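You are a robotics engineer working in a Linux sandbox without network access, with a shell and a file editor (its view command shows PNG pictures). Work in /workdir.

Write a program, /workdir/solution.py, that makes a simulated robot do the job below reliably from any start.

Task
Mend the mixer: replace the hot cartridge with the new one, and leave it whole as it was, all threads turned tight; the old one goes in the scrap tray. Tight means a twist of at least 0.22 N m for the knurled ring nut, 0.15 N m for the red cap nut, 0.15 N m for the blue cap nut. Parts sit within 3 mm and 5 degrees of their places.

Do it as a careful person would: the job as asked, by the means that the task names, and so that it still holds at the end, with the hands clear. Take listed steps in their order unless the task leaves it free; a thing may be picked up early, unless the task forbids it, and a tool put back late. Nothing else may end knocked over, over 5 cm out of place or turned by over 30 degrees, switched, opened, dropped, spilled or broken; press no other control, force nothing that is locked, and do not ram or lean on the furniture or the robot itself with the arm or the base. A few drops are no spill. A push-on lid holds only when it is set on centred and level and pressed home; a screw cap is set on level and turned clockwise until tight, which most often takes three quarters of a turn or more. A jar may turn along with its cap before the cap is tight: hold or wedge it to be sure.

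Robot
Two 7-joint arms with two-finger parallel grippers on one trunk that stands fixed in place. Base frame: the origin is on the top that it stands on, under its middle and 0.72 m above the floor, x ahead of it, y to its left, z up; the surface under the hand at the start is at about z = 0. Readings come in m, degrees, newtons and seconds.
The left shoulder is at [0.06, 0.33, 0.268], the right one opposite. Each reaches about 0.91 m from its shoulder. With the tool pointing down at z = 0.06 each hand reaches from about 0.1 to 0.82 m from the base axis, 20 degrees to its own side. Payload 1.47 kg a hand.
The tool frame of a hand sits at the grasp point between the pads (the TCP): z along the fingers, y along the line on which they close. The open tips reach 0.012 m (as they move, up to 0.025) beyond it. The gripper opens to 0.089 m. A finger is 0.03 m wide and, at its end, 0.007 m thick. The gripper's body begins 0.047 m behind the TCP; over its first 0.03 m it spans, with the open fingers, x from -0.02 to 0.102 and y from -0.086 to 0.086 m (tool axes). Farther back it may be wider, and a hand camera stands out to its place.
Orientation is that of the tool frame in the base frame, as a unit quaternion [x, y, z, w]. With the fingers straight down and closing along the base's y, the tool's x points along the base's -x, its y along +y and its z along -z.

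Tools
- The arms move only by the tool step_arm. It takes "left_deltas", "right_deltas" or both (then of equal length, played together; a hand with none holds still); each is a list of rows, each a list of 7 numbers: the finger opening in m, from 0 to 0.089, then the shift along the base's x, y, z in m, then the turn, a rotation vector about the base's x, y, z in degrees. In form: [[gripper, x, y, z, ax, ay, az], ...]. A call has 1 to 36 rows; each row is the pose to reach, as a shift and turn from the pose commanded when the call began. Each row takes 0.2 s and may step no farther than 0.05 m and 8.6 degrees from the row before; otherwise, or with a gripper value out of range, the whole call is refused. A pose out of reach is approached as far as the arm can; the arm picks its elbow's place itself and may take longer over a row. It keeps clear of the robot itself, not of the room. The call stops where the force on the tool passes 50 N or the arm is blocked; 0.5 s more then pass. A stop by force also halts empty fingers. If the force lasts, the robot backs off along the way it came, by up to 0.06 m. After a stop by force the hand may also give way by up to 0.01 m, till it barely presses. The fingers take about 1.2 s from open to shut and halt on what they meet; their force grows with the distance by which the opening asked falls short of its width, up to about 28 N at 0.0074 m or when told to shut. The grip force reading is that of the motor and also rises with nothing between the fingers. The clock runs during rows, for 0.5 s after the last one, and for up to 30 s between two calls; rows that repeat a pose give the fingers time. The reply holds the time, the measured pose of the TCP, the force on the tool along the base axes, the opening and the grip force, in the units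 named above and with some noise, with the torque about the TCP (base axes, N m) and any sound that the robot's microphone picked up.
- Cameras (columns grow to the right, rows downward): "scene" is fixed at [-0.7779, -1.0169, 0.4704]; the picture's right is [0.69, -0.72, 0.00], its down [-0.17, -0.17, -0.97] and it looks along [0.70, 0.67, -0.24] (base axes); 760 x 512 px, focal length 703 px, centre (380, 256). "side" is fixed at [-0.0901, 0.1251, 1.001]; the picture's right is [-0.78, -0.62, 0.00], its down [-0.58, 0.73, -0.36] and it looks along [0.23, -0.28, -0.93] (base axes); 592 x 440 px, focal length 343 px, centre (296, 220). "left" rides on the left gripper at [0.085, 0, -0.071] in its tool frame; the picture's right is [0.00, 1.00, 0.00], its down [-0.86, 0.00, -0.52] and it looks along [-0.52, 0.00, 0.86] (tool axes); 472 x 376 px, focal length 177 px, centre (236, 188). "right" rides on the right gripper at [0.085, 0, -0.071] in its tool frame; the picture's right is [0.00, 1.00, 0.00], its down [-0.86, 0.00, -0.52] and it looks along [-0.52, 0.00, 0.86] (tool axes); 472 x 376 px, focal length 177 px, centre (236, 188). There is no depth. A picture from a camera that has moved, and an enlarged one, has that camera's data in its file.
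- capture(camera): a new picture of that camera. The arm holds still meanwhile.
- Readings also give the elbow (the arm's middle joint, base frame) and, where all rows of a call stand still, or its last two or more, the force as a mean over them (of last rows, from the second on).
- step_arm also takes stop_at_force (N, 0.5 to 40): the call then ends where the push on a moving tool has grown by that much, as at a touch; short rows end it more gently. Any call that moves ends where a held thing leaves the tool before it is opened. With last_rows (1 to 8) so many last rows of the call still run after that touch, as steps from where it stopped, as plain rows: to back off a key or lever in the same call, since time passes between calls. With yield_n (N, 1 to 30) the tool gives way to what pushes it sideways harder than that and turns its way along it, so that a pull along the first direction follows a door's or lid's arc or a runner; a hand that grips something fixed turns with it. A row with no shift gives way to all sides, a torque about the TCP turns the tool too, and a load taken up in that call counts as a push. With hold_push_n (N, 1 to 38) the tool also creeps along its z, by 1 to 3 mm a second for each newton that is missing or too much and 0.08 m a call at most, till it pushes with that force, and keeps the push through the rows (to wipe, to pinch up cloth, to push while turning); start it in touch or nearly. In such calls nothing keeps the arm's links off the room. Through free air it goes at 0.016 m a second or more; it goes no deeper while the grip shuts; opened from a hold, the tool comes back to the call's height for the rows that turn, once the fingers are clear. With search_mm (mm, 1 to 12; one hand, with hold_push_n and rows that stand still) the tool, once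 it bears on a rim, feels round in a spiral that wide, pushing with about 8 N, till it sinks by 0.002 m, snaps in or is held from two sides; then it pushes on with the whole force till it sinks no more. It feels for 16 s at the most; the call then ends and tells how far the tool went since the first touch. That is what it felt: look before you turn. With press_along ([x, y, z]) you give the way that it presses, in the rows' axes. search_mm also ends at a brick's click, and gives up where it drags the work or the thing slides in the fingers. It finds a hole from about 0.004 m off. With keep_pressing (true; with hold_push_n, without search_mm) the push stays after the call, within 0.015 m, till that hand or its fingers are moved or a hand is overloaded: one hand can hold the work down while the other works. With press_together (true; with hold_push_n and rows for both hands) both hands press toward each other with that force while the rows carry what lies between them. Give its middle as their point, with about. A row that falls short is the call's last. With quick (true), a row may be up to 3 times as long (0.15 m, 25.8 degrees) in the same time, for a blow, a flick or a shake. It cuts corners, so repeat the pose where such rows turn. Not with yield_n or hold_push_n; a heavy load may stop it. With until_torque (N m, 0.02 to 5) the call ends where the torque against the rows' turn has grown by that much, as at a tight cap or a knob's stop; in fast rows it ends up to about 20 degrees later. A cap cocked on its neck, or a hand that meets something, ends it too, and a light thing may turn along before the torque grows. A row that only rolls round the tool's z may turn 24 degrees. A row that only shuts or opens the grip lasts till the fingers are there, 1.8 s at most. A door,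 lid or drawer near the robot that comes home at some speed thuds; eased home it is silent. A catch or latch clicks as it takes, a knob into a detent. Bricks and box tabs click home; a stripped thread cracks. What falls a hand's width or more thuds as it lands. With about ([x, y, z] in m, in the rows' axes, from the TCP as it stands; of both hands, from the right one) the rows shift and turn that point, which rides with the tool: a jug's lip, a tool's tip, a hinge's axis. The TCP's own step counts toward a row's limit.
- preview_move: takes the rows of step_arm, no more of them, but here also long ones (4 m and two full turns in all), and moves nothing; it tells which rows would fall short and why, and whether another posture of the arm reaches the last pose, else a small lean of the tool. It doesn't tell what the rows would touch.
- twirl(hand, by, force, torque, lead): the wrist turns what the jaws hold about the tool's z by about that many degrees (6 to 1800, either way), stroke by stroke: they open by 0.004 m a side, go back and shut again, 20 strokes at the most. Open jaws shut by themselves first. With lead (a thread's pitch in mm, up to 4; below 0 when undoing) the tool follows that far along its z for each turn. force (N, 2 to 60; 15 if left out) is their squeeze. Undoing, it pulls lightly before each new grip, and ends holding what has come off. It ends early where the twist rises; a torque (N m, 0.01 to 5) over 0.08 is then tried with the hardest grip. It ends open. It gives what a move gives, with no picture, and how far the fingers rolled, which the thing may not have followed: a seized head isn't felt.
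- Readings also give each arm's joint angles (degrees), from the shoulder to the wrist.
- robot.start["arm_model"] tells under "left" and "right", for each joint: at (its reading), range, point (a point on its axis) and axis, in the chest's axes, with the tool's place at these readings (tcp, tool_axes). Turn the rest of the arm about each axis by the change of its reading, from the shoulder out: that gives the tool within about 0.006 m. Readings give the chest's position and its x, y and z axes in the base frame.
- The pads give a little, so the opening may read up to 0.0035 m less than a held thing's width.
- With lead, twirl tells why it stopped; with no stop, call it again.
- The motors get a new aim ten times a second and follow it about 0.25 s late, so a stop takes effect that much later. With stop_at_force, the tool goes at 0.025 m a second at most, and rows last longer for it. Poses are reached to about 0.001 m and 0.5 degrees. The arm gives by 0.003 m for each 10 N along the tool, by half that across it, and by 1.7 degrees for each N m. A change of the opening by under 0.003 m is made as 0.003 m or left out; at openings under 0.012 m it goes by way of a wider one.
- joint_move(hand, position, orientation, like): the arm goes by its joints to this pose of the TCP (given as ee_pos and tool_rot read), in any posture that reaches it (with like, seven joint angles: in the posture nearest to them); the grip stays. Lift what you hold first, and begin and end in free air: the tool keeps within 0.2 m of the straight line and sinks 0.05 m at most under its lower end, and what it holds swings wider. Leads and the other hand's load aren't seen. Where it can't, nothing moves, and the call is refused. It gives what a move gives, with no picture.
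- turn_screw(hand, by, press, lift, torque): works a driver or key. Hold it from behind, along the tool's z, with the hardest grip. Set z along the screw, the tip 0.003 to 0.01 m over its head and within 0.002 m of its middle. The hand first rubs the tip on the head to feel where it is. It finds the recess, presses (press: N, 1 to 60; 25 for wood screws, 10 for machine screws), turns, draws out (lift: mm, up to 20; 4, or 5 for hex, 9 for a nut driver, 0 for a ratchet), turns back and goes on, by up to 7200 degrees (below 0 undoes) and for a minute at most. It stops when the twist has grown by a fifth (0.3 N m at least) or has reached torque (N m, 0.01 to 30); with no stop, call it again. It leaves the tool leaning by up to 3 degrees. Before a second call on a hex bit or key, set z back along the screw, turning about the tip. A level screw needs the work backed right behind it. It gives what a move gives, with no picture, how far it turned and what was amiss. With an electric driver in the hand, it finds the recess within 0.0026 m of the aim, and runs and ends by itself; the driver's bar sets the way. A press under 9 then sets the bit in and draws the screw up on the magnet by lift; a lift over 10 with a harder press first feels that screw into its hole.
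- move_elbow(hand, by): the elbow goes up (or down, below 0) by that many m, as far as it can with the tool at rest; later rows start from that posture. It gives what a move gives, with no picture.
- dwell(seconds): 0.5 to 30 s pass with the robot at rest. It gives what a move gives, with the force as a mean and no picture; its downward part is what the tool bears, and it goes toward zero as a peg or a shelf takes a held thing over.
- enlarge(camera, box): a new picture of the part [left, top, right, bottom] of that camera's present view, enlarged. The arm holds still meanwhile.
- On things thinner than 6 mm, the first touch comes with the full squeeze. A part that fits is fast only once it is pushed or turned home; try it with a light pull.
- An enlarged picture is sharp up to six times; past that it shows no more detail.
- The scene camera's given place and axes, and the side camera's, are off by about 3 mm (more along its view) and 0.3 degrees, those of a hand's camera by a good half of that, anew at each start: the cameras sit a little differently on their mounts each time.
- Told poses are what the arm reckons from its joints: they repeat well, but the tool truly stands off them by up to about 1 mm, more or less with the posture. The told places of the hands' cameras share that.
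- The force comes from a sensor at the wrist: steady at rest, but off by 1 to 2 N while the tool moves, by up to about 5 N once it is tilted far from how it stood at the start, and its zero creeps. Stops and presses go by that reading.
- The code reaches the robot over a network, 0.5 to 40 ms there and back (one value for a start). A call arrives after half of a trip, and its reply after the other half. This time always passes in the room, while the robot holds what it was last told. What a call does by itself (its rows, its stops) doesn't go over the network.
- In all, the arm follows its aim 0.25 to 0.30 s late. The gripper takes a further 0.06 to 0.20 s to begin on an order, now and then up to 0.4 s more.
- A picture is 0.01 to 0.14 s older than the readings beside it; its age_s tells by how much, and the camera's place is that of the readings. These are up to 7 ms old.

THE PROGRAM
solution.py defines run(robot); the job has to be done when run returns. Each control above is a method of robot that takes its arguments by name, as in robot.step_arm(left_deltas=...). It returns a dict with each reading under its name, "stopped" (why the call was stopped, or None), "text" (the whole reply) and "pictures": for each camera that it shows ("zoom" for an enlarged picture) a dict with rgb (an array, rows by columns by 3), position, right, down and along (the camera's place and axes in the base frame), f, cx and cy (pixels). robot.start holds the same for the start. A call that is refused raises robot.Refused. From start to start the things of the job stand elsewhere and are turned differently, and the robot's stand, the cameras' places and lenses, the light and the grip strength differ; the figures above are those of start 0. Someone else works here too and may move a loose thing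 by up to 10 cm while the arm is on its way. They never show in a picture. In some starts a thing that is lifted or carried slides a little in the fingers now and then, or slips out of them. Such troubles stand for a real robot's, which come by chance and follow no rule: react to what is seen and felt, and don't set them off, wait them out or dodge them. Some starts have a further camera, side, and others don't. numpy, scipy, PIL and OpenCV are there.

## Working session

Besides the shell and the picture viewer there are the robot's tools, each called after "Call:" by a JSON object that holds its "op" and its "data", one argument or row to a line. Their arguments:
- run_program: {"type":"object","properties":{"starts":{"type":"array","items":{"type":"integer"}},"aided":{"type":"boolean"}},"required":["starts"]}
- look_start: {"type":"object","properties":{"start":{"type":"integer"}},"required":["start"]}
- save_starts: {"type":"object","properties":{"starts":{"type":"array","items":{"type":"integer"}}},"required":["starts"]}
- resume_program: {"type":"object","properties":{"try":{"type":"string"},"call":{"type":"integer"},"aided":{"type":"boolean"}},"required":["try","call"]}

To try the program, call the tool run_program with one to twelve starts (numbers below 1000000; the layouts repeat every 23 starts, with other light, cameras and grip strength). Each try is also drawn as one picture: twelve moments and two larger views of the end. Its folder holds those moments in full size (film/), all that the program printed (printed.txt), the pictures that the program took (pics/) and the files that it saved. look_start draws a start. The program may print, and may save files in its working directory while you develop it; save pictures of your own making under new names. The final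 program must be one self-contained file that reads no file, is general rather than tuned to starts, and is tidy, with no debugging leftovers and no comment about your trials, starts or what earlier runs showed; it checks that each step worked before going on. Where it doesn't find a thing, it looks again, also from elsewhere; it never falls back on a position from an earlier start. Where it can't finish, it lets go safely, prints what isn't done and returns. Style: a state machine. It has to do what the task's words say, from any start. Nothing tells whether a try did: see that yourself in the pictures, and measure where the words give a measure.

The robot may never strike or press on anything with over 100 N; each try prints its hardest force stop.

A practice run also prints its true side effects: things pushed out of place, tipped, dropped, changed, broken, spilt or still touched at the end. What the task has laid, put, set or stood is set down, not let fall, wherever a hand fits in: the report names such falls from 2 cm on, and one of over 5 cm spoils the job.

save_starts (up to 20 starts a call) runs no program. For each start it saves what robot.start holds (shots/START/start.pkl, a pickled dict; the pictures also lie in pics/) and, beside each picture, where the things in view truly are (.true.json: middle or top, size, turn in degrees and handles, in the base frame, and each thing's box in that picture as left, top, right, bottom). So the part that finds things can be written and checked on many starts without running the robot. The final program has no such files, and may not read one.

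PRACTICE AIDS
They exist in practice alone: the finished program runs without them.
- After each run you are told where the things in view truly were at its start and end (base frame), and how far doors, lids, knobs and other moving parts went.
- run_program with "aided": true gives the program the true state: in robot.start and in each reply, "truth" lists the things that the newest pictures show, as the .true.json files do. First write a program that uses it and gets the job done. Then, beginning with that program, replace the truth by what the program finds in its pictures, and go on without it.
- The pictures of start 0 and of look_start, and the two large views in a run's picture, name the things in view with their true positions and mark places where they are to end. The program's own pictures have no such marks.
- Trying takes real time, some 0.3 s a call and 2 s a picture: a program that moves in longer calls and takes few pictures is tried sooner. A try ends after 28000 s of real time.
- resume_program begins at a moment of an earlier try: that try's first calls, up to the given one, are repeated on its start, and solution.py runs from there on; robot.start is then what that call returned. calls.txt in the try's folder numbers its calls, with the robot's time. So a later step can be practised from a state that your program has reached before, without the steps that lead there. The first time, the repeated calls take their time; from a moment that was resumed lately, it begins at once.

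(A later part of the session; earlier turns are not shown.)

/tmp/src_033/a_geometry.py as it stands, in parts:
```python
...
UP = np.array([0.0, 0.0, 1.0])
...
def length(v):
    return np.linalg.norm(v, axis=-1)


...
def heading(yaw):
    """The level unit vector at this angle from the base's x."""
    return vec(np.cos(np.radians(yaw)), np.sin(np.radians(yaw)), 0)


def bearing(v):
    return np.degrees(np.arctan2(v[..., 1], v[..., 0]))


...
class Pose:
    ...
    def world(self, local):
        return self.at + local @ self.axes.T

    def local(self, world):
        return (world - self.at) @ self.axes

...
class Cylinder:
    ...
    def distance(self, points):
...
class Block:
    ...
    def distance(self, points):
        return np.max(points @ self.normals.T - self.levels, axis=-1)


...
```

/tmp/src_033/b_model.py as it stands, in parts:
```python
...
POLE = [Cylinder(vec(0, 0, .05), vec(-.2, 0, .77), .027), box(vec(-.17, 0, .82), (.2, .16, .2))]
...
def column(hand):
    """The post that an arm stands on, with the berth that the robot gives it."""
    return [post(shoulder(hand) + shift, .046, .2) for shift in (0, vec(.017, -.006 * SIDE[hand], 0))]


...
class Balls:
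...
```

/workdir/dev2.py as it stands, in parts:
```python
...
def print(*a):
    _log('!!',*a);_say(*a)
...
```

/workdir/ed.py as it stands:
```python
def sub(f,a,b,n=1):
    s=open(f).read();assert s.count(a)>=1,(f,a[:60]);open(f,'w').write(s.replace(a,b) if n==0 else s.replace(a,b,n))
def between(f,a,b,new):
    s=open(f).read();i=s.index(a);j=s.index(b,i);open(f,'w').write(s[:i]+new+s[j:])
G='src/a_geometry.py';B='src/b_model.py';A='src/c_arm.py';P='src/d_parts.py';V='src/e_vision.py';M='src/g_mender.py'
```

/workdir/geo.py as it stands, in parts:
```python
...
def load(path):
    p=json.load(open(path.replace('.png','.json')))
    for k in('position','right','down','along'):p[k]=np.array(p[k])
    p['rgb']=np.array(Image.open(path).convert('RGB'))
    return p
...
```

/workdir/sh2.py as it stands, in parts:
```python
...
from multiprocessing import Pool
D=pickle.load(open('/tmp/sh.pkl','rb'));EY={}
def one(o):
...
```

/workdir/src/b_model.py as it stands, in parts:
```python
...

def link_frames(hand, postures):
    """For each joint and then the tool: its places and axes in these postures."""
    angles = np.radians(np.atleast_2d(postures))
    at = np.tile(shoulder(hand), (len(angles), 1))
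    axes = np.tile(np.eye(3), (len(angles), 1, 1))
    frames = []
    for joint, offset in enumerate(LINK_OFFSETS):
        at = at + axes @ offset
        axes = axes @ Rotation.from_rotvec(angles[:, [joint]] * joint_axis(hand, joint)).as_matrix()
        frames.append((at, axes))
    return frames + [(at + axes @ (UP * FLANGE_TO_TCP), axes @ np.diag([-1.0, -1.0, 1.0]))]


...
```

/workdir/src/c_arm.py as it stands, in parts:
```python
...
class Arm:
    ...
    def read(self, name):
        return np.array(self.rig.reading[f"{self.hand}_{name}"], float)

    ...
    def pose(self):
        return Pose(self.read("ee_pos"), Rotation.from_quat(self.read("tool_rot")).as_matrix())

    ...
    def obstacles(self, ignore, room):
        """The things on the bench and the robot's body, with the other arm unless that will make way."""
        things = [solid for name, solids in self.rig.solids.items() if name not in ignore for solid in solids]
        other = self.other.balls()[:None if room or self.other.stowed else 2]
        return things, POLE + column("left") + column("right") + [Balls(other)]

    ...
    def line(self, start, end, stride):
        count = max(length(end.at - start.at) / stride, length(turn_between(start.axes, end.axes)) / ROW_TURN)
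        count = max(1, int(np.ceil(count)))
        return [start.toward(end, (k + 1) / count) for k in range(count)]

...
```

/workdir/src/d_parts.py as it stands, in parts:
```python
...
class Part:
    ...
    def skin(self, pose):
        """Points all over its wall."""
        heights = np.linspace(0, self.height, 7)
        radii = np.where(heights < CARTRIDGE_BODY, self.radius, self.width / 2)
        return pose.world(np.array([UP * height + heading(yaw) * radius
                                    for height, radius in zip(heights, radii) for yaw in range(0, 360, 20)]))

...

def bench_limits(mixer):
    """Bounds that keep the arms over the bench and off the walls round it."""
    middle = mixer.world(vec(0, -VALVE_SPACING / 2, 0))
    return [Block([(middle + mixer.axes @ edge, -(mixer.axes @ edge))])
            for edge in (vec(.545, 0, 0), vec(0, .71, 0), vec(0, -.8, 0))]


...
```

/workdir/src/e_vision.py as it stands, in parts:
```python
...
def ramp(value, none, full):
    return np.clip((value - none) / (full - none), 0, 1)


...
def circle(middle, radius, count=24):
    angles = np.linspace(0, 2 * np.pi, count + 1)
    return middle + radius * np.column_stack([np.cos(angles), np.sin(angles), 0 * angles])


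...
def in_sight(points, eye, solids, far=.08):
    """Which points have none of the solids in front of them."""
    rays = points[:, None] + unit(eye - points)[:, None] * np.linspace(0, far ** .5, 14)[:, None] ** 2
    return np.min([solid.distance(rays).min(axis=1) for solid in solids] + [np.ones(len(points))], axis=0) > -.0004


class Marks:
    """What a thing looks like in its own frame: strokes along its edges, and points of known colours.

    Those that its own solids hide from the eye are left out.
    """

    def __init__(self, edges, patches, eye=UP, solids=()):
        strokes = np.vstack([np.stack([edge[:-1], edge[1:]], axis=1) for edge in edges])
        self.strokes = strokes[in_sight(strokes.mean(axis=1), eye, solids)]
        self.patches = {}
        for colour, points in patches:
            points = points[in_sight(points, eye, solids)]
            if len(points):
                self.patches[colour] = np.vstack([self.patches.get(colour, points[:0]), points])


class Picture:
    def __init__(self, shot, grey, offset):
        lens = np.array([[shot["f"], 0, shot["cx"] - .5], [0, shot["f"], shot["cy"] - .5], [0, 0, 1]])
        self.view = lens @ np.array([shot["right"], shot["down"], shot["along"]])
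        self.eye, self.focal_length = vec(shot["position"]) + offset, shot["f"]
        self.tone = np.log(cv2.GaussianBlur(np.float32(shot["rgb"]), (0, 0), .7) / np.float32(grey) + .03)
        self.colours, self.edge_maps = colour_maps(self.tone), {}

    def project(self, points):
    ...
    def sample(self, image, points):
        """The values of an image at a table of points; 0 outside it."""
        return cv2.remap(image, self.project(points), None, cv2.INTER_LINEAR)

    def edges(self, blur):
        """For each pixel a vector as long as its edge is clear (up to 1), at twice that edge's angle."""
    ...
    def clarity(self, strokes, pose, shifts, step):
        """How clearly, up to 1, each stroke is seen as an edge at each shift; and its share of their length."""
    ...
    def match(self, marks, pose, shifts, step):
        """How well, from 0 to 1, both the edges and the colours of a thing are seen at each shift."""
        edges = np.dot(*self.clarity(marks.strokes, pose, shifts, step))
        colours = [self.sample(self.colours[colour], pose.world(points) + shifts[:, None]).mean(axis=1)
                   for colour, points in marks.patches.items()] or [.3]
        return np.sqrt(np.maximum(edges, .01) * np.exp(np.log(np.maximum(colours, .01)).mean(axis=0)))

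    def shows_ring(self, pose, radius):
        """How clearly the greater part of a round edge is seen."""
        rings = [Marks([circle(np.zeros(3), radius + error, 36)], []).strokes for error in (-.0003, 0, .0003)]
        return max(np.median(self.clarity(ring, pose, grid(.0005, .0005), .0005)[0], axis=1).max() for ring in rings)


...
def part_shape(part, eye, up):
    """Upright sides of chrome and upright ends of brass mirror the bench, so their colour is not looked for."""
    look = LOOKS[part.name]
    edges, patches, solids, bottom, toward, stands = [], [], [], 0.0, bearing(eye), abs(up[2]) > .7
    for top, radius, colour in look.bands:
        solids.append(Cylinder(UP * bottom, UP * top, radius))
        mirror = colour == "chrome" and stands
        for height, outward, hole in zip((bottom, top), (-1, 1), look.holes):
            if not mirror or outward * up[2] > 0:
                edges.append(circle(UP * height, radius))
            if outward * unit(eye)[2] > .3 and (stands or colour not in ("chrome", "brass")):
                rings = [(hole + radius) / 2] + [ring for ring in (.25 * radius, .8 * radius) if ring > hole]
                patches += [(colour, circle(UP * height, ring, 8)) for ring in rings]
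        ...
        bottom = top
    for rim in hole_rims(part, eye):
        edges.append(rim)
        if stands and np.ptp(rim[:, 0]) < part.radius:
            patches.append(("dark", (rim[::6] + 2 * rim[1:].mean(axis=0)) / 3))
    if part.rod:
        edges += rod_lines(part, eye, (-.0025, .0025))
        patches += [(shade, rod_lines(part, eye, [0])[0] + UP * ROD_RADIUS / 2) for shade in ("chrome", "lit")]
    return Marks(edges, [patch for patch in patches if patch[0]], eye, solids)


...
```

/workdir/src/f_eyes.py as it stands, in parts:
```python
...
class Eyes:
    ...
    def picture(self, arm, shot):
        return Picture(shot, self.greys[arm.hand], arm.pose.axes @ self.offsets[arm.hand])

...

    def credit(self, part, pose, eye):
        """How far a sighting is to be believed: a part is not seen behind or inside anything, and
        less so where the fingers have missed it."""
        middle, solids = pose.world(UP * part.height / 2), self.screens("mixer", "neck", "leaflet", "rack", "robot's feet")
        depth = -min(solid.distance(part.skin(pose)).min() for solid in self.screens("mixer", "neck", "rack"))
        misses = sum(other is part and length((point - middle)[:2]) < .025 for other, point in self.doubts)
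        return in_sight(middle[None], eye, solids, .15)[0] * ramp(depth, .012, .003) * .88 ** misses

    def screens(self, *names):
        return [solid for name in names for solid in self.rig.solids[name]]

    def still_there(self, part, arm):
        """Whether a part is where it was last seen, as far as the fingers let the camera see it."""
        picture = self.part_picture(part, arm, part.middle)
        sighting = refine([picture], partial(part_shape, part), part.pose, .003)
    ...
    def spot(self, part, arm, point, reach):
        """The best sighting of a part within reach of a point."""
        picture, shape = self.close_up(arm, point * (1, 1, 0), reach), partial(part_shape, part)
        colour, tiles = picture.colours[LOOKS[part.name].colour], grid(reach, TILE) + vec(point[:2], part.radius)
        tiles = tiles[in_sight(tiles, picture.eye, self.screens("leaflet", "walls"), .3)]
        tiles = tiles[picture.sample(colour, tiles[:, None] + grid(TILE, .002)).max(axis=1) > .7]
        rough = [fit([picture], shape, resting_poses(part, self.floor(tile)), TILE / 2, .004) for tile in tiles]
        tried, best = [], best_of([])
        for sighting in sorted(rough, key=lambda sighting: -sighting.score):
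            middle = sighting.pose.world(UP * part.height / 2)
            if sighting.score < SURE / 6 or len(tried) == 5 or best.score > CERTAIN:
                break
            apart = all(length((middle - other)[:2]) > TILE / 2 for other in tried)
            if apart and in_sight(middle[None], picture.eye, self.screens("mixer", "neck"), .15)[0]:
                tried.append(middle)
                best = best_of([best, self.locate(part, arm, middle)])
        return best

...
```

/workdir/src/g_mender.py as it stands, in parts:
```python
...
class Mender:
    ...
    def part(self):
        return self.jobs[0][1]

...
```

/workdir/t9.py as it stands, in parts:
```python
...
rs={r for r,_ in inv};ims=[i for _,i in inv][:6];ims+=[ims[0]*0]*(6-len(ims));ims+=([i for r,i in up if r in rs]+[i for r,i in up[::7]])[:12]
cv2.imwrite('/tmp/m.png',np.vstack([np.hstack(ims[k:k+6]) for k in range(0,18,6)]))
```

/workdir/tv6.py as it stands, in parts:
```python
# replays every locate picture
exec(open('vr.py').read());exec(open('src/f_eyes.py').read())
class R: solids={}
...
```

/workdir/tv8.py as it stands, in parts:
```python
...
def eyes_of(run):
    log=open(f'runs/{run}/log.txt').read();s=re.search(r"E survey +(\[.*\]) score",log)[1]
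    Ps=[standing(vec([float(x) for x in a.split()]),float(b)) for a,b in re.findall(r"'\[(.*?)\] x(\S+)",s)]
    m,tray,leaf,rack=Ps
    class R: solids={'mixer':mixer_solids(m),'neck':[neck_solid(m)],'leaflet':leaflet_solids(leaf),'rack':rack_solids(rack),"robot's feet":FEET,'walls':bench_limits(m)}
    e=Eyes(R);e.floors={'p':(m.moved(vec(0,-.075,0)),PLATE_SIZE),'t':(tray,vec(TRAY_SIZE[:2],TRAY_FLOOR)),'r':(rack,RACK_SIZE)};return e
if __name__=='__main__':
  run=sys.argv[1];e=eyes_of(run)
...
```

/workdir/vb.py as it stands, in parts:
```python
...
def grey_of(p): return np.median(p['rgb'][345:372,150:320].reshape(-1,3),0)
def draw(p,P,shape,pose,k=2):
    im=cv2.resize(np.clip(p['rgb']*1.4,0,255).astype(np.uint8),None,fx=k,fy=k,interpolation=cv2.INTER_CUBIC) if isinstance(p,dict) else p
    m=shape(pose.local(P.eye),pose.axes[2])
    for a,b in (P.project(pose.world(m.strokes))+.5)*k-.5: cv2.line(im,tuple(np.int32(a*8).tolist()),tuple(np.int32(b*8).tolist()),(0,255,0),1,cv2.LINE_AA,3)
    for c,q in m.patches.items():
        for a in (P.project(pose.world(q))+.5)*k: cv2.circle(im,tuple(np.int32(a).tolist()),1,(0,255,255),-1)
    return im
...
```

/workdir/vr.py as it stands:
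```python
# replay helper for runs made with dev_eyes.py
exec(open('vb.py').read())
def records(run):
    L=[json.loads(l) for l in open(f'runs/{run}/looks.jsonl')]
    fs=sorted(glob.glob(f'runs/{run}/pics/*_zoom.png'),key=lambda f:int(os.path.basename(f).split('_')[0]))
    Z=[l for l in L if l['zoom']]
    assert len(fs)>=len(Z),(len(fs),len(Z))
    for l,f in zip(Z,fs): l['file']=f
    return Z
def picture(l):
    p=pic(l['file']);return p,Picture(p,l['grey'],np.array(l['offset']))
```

```bash
cd /workdir && cat > sh3.py <<'E'
exec(open('tv8.py').read().split("if __name__")[0])
import pickle
D=pickle.load(open('/tmp/sh.pkl','rb'));R=pickle.load(open(sys.argv[1],'rb'));part=PARTS['shroud']
if sys.argv[2]=='true': I=[i for i in R if D[i][-1] and 20<D[i][-1]['tilt']<160]
else:
    I=[];seen=[]
    for i in sorted(R,key=lambda i:-R[i][0]):
        at=R[i][1]
        if not D[i][-1] and all(length(at-s)>.03 for s in seen): I.append(i);seen.append(at)
I=I[int(sys.argv[3]):][:20];ims=[]
for i in I:
    run,n,f,grey,off,c,t=D[i];p,P=picture(dict(file=f,grey=grey,offset=off));s,at,axes=R[i]
    im=draw(p,P,partial(part_shape,part),Pose(at,axes),1) if 'd' in sys.argv else np.clip(p['rgb']*1.3,0,255).astype(np.uint8)
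    im=cv2.resize(im[...,::-1].copy(),(280,223));cv2.putText(im,f'{i} {s:.2f} {at[0]:.2f},{at[1]:.2f}',(4,16),0,.5,(0,0,255),2);ims.append(im)
while len(ims)%5: ims.append(ims[0]*0)
cv2.imwrite('/tmp/m.png',np.vstack([np.hstack(ims[k:k+5]) for k in range(0,len(ims),5)]))
E
python sh3.py /tmp/sh_a.pkl true 0 && cp /tmp/m.png /tmp/m1.png && python sh3.py /tmp/sh_a.pkl ph 0 d
```

```text
(no output)
```

View /tmp/m1.png

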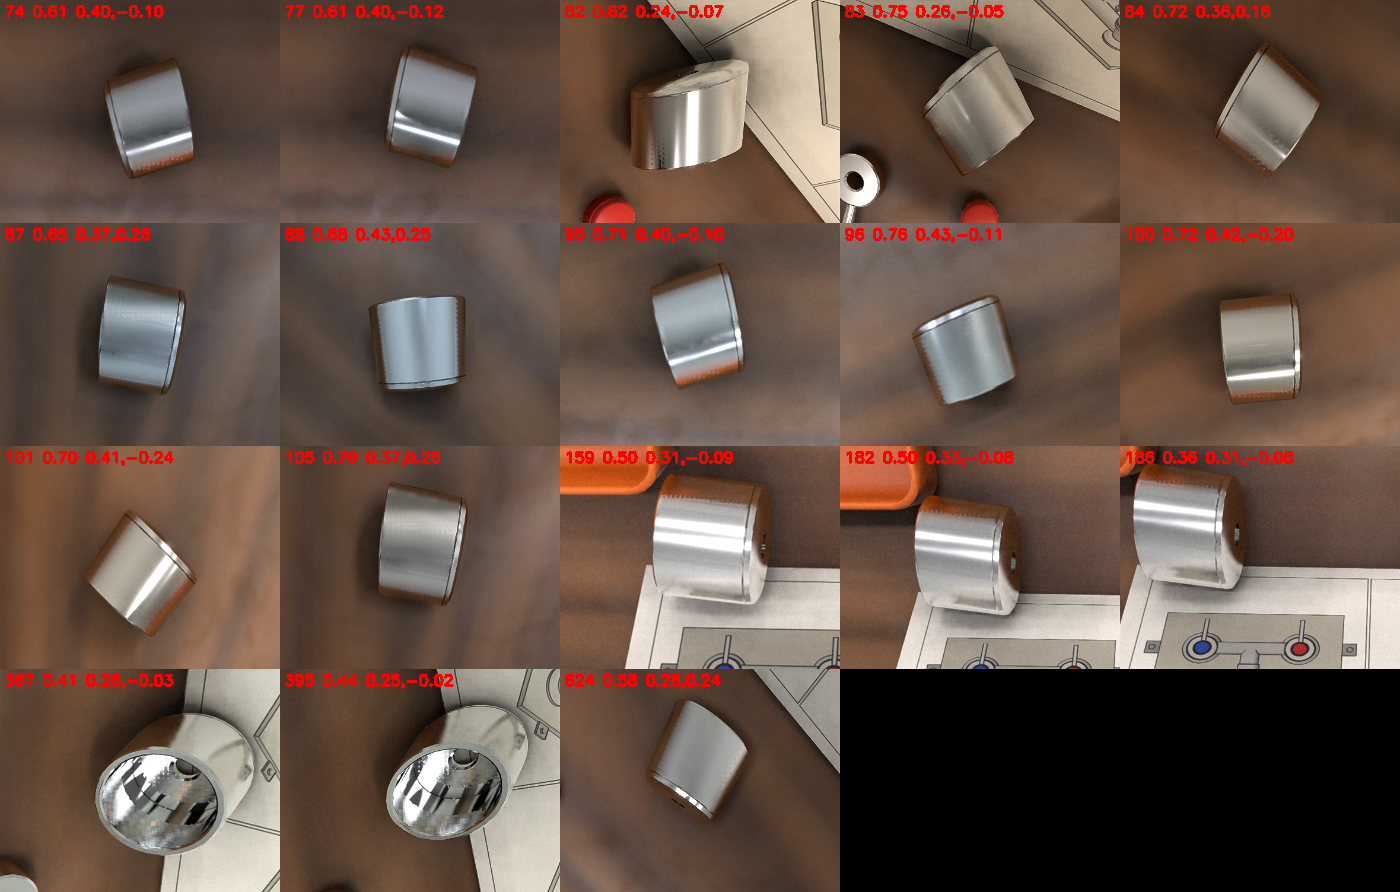

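View /tmp/m.png

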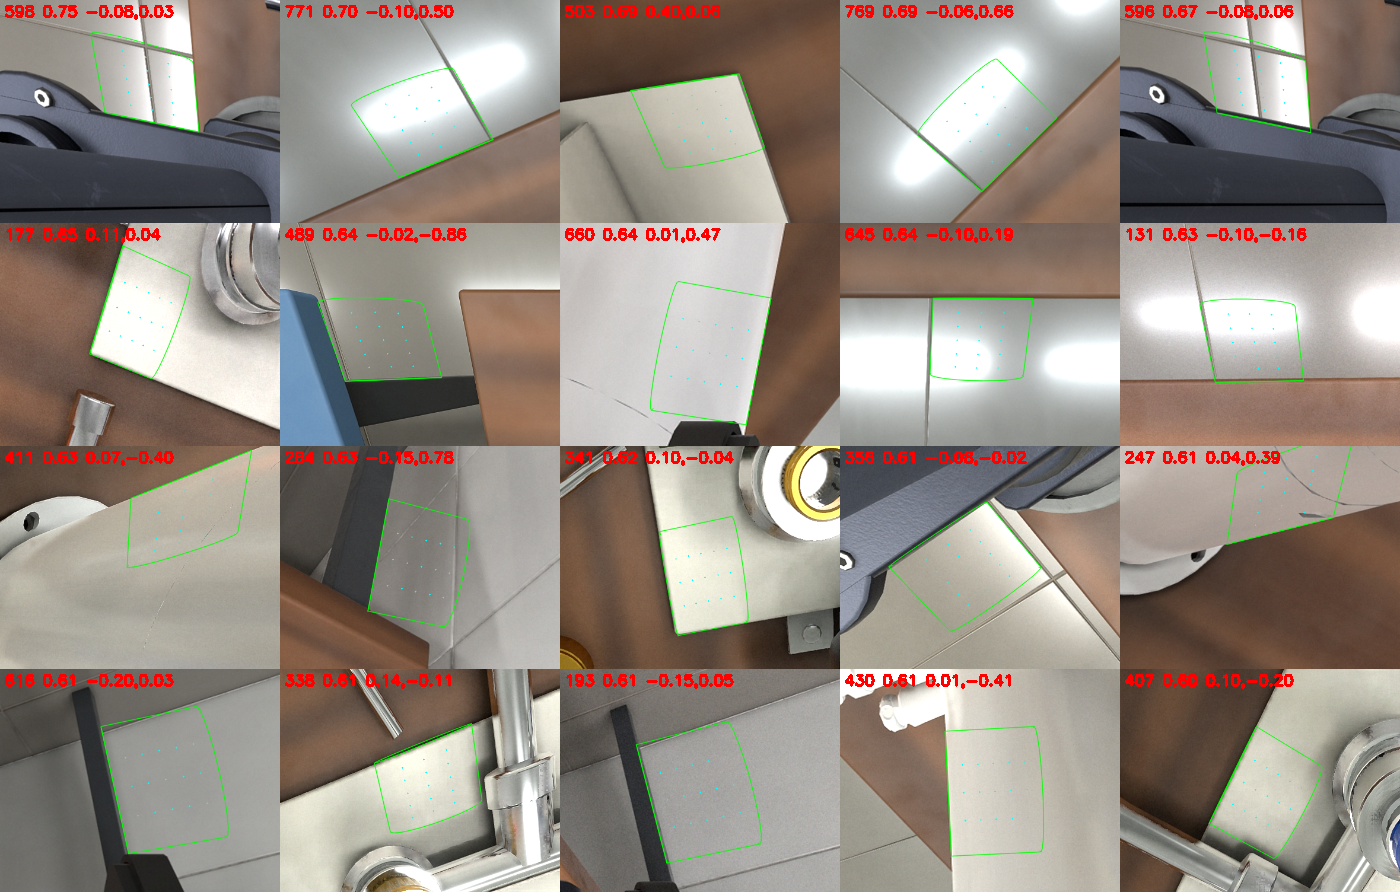

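```bash
cd /workdir && python - <<'E'
from ed import *
F='src/f_eyes.py'
between(V,'class Marks:','class Picture:','''def strokes_of(edges):
    return np.vstack([np.stack([edge[:-1], edge[1:]], axis=1) for edge in edges])


def all_of(scores):
    """A score that is high only where all of these are."""
    return np.exp(np.log(np.maximum(scores, .01)).mean(axis=0))


class Marks:
    """What a thing looks like in its own frame: strokes along its edges, and points of known colours.

    Those that its own solids hide from the eye are left out. Each of the key edges has to be seen.
    """

    def __init__(self, edges, patches, eye=UP, solids=(), keys=()):
        outlines = [strokes_of(group) for group in [edges] + [[key] for key in keys]]
        self.outlines = [strokes[in_sight(strokes.mean(axis=1), eye, solids)] for strokes in outlines]
        self.patches = {}
        for colour, points in patches:
            points = points[in_sight(points, eye, solids)]
            if len(points):
                self.patches[colour] = np.vstack([self.patches.get(colour, points[:0]), points])


''')
sub(V,"""        edges = np.dot(*self.clarity(marks.strokes, pose, shifts, step))
""","""        edges = [np.dot(*self.clarity(strokes, pose, shifts, step)) for strokes in marks.outlines]
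""")
sub(V,"return np.sqrt(np.maximum(edges, .01) * np.exp(np.log(np.maximum(colours, .01)).mean(axis=0)))","return np.sqrt(all_of(edges) * all_of(colours))")
sub(V,"Marks([circle(np.zeros(3), radius + error, 36)], []).strokes for","strokes_of([circle(np.zeros(3), radius + error, 36)]) for")
sub(V,"    return Marks(edges, [patch for patch in patches if patch[0]], eye, solids)","""    rims = edges[:2] if look.colour == "chrome" and not stands else []
    return Marks(edges, [patch for patch in patches if patch[0]], eye, solids, keys=rims)""")
sub('vb.py',"m.strokes","m.outlines[0]")
E
time python sh2.py /tmp/sh_b.pkl /tmp/sh_a.pkl;  python sh3.py /tmp/sh_b.pkl ph 0 d
```

```text
('phantom', 'lie') 231 [0.69, 0.59, 0.58, 0.58, 0.58, 0.57, 0.57, 0.57, 0.57, 0.56, 0.56, 0.56, 0.55, 0.55, 0.54, 0.54, 0.54, 0.54, 0.54, 0.54, 0.53, 0.53]
('phantom', 'up') 1 [0.45]
('true', 'inv', 'WRONG') 2 [0.41, 0.44]
('true', 'inv', 'ok') 3 [0.7, 0.72, 0.75]
('true', 'lie', 'WRONG') 3 [0.43, 0.46, 0.51]
('true', 'lie', 'ok') 13 [0.45, 0.51, 0.54, 0.58, 0.59, 0.6, 0.6, 0.6, 0.66, 0.69, 0.72, 0.73, 0.77]
('true', 'up', 'ok') 67 [0.53, 0.61, 0.62, 0.62, 0.62, 0.63, 0.65, 0.65, 0.67, 0.67, 0.67, 0.67, 0.68, 0.68, 0.68, 0.68, 0.68, 0.69, 0.7, 0.7, 0.71, 0.71]
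real	2m14.041s
user	3m21.051s
sys	0m2.090s
```

View /tmp/m.png

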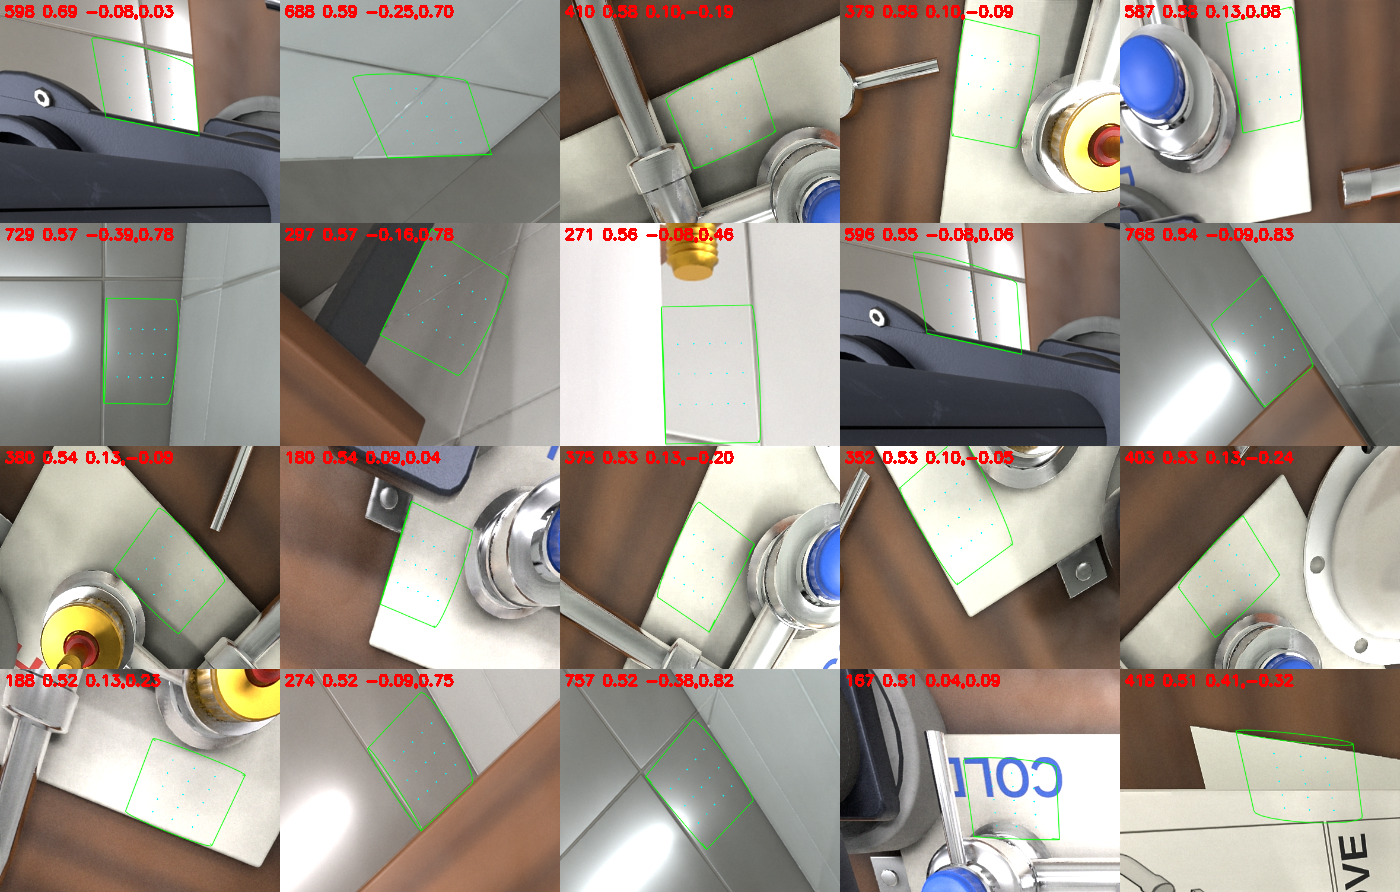

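```bash
cd /workdir && cat > sh4.py <<'E'
exec(open('tv8.py').read().split("if __name__")[0])
import pickle
D=pickle.load(open('/tmp/sh.pkl','rb'));part=PARTS['shroud'];Z=np.zeros((1,3));T=[];F=[]
for fn in sys.argv[1:]:
  R=pickle.load(open(fn,'rb'))
  for i,(s,at,axes) in R.items():
    if abs(axes[2,2])>.7 or s<.4 and not D[i][-1] or at[0]<-.07: continue
    run,n,f,grey,off,c,t=D[i];p,P=picture(dict(file=f,grey=grey,offset=off));pose=Pose(at,axes);eye=pose.local(P.eye)
    m=part_shape(part,eye,axes[2]);e=[float(np.dot(*P.clarity(o,pose,Z,.0003))[0]) for o in m.outlines]
    side=line(UP*.005,UP*.028,5);st=strokes_of([side+heading(bearing(eye)+a)*.023 for a in range(-60,61,10)])
    k=[float(np.dot(*P.clarity(st,pose,Z,step))[0]) for step in (.001,.002,.004)]
    (T if t else F).append((i,s,e[0],min(e[1:]),*k,1000*length(at+axes[:,2]*.018-t['centre']) if t else 0))
np.set_printoptions(precision=2);T=np.array(T);F=np.array(F);print(T[len(T)//2:]);print(len(F));print(np.percentile(F,[50,90,97,100],axis=0));print(F[np.argsort(-F[:,3]*F[:,5])[:8]])
E
python sh4.py /tmp/sh_a.pkl /tmp/sh_b.pkl
```

```text
[[ 74.     0.6    0.35   0.35   0.27   0.37   0.41   3.99]
 [ 77.     0.58   0.32   0.35   0.26   0.33   0.37   0.86]
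 [ 82.     0.6    0.41   0.23   0.28   0.38   0.35   0.24]
 [ 83.     0.73   0.42   0.48   0.15   0.28   0.34   1.18]
 [ 84.     0.66   0.45   0.45   0.17   0.22   0.25   3.69]
 [ 87.     0.51   0.32   0.12  -0.02  -0.06  -0.04   6.89]
 [ 88.     0.51   0.26   0.16   0.01   0.01  -0.03   4.42]
 [ 95.     0.54   0.26   0.28  -0.04  -0.07  -0.03   4.44]
 [ 96.     0.69   0.57   0.53   0.18   0.27   0.36   4.68]
 [100.     0.77   0.35   0.48   0.15   0.22   0.34   1.34]
 [101.     0.59   0.34   0.28   0.02  -0.    -0.06   5.89]
 [105.     0.72   0.47   0.52   0.16   0.26   0.35   3.66]
 [159.     0.46   0.24   0.17  -0.08  -0.12  -0.13   9.06]
 [182.     0.45   0.25   0.13  -0.1   -0.14  -0.2    4.88]
 [186.     0.43   0.16   0.21   0.01  -0.08  -0.15  12.47]
 [624.     0.6    0.33   0.31   0.07   0.13   0.2    3.05]]
325
[[381.     0.48   0.22   0.06   0.     0.     0.01   0.  ]
 [625.6    0.58   0.35   0.2    0.05   0.06   0.1    0.  ]
 [671.     0.61   0.37   0.25   0.09   0.12   0.15   0.  ]
 [769.     0.69   0.48   0.32   0.14   0.19   0.27   0.  ]]
[[125.     0.46   0.3    0.24   0.12   0.19   0.27   0.  ]
 [248.     0.45   0.21   0.2    0.13   0.19   0.23   0.  ]
 [248.     0.45   0.21   0.19   0.12   0.19   0.23   0.  ]
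 [589.     0.44   0.14   0.21   0.07   0.13   0.18   0.  ]
 [243.     0.44   0.18   0.23   0.07   0.1    0.12   0.  ]
 [340.     0.42   0.37   0.12   0.07   0.15   0.15   0.  ]
 [643.     0.43   0.18   0.19   0.04   0.09   0.15   0.  ]
 [207.     0.47   0.3    0.15   0.11   0.1    0.13   0.  ]]
```

```bash
cd /workdir && python - <<'E'
from ed import *
F='src/f_eyes.py'
sub(V,"for group in [edges] + [[key] for key in keys]]","for group in (edges, *keys)]")
sub(V,"Each of the key edges has to be seen.","Each group of key edges has to be seen.")
sub(V,"""    rims = edges[:2] if look.colour == "chrome" and not stands else []
    return Marks(edges, [patch for patch in patches if patch[0]], eye, solids, keys=rims)""","""    keys = []
    if look.colour == "chrome" and not stands:
        streaks = [side[1:-1] + heading(toward + angle) * part.radius for angle in range(-60, 61, 10)]
        keys = [edges[:1], edges[1:2], streaks]
    return Marks(edges, [patch for patch in patches if patch[0]], eye, solids, keys)""")
sub(V,'''    """Upright sides of chrome and upright ends of brass mirror the bench, so their colour is not looked for."""''','''    """Upright sides of chrome and upright ends of brass mirror the bench, so their colour is not looked for.

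    Lying chrome is told from anything else that is pale by its two rims and the streaks between them.
    """''')
between(F,"    def credit(self","    def screens",'''    def credit(self, part, pose, eye):
        """How far a sighting is to be believed: a part is not seen off the bench, behind or inside
        anything, and less so where it has been missed before."""
        middle = pose.world(UP * part.height / 2)
        screens = self.screens("mixer", "neck", "leaflet", "rack", "robot's feet", "walls") + TRUNK
        depth = -min(solid.distance(part.skin(pose)).min() for solid in self.screens("mixer", "neck", "rack"))
        misses = sum(other is part and length((point - middle)[:2]) < .025 for other, point in self.doubts)
        there = self.on_bench(middle) and in_sight(middle[None], eye, screens, .15)[0]
        return there * ramp(depth, .012, .003) * .88 ** misses

    def on_bench(self, points):
        return self.floors["plate"][0].local(points)[..., 0] > BENCH_EDGE

''')
sub(F,'tiles = tiles[in_sight(tiles, picture.eye, self.screens("leaflet", "walls"), .3)]','tiles = tiles[in_sight(tiles, picture.eye, self.screens("leaflet", "walls"), .3) & self.on_bench(tiles)]')
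sub(F,'''            if apart and in_sight(middle[None], picture.eye, self.screens("mixer", "neck"), .15)[0]:''','''            if apart and in_sight(middle[None], picture.eye, self.screens("mixer", "neck") + TRUNK, .15)[0]:''')
sub(B,"""def link_frames(""","""TRUNK = POLE + column("left") + column("right")


def link_frames(""")
sub(A,'POLE + column("left") + column("right") + [Balls(other)]','TRUNK + [Balls(other)]')
sub(P,'''def bench_limits''','''BENCH_EDGE = -.14       # on the robot's side, from the middle of the mixer


def bench_limits''')
sub('tv8.py',"{'p':(m.moved","{'plate':(m.moved")
E
python - <<'E'
import json,glob
for k in (0,2,18):
    for f in glob.glob(f'/workdir/shots/{k}/pics/*scene.true.json'):
        j=json.load(open(f));print([ (t['name'],t.get('centre') or t.get('top'),t.get('size')) for t in j['things'] if any(w in t['name'] for w in('bench','table','work'))],[k for k in j if k!='things'])
E
time python sh2.py /tmp/sh_c.pkl /tmp/sh_a.pkl;  python sh3.py /tmp/sh_c.pkl ph 0 d; cp /tmp/m.png /tmp/m1.png; python sh3.py /tmp/sh_c.pkl true 0 d
```

```text
[] ['time_s']
[] ['time_s']
[] ['time_s']
('phantom', 'lie') 41 [0.54, 0.45, 0.44, 0.44, 0.42, 0.41, 0.41, 0.41, 0.41, 0.41, 0.4, 0.4, 0.4, 0.4, 0.39, 0.39, 0.39, 0.38, 0.38, 0.38, 0.38, 0.38]
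('phantom', 'up') 2 [0.45, 0.36]
('true', 'inv', 'WRONG') 2 [0.41, 0.44]
('true', 'inv', 'ok') 3 [0.7, 0.72, 0.75]
('true', 'lie', 'WRONG') 1 [0.31]
('true', 'lie', 'ok') 15 [0.5, 0.53, 0.54, 0.54, 0.55, 0.55, 0.57, 0.6, 0.6, 0.62, 0.62, 0.62, 0.63, 0.65, 0.66]
('true', 'up', 'ok') 67 [0.53, 0.61, 0.62, 0.62, 0.62, 0.63, 0.65, 0.65, 0.67, 0.67, 0.67, 0.67, 0.68, 0.68, 0.68, 0.68, 0.68, 0.69, 0.7, 0.7, 0.71, 0.71]
real	2m58.787s
user	3m50.022s
sys	0m2.546s
```

View /tmp/m.png

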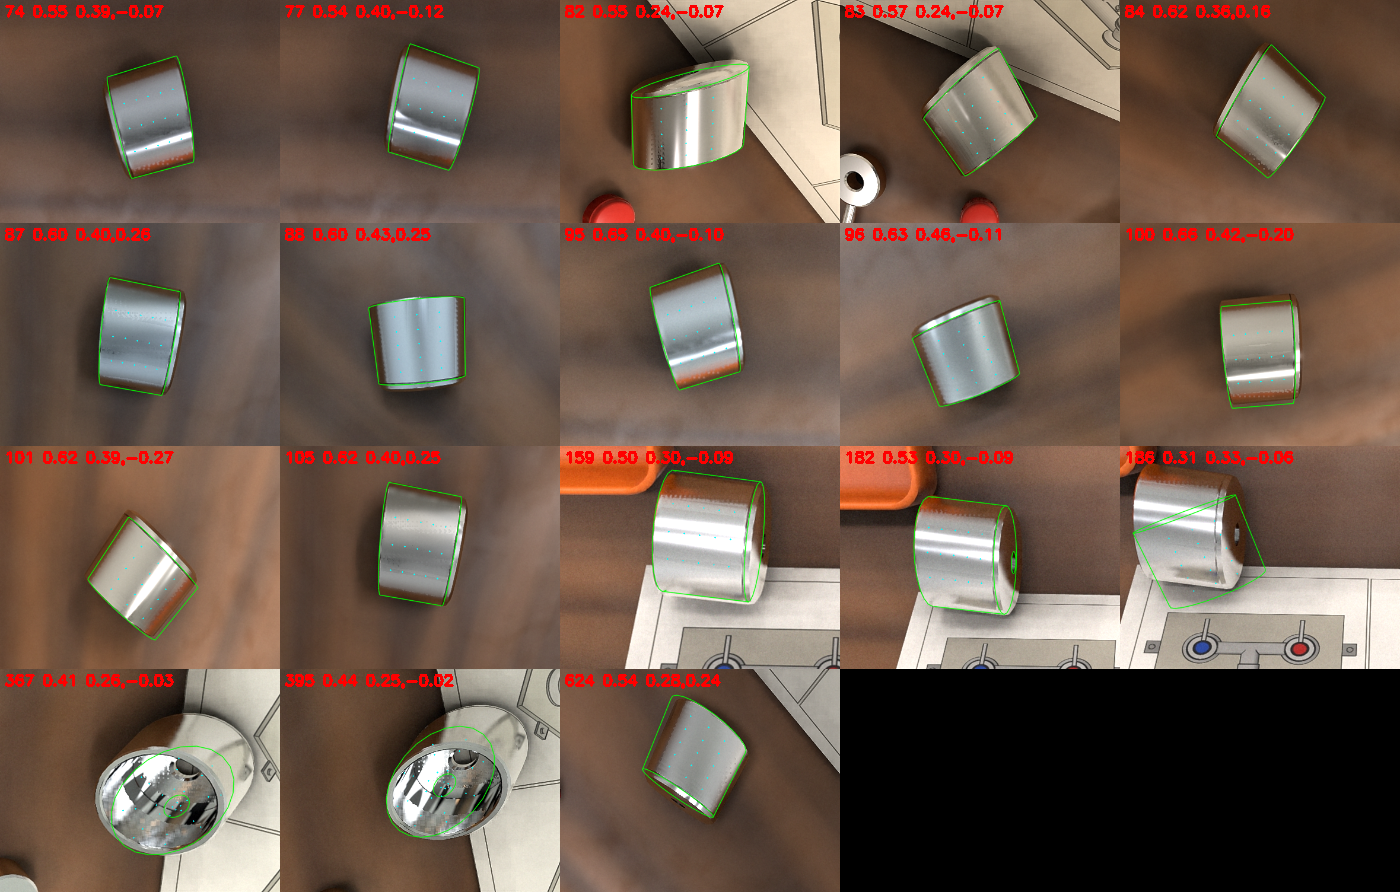

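```bash
cd /workdir && cat > t11.py <<'E'
exec(open('vr.py').read())
for run in ('036_start142','036_start143','033_start116','033_start120','033_start122'):
  for f in sorted(glob.glob(f'runs/{run}/pics/00[6-9]_[lr]*.png')):
    p=pic(f);P=Picture(p,grey_of(p),np.zeros(3));xs=np.arange(-.2,.1,.002);out=[]
    for y in (-.6,-.5,-.15,.5,.6):
        w=P.sample(P.colours['wood'],np.array([[(x,y,0) for x in xs]]))[0];k=np.flatnonzero(np.convolve(w,np.ones(6)/6,'same')>.6)
        out.append(round(xs[k[0]],3) if len(k) else None)
    print(run,f[-12:],[o and float(o) for o in out])
E
python t11.py; python - <<'E'
import cv2
im=cv2.imread('/tmp/m1.png');cv2.imwrite('/tmp/m1.png',im[:446])
E
```

```text
036_start142 007_left.png [None, None, -0.058, -0.058, -0.056]
036_start142 08_right.png [None, -0.058, -0.06, None, None]
036_start143 006_left.png [None, None, -0.056, -0.06, None]
036_start143 07_right.png [-0.056, -0.064, -0.06, None, None]
033_start116 007_left.png [None, None, -0.004, -0.056, None]
033_start116 08_right.png [-0.056, -0.058, -0.06, None, None]
033_start120 007_left.png [None, None, -0.036, -0.062, None]
033_start120 08_right.png [-0.06, -0.062, -0.066, None, None]
033_start122 006_left.png [None, None, -0.06, -0.066, -0.062]
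033_start122 07_right.png [None, -0.066, -0.064, None, None]
```

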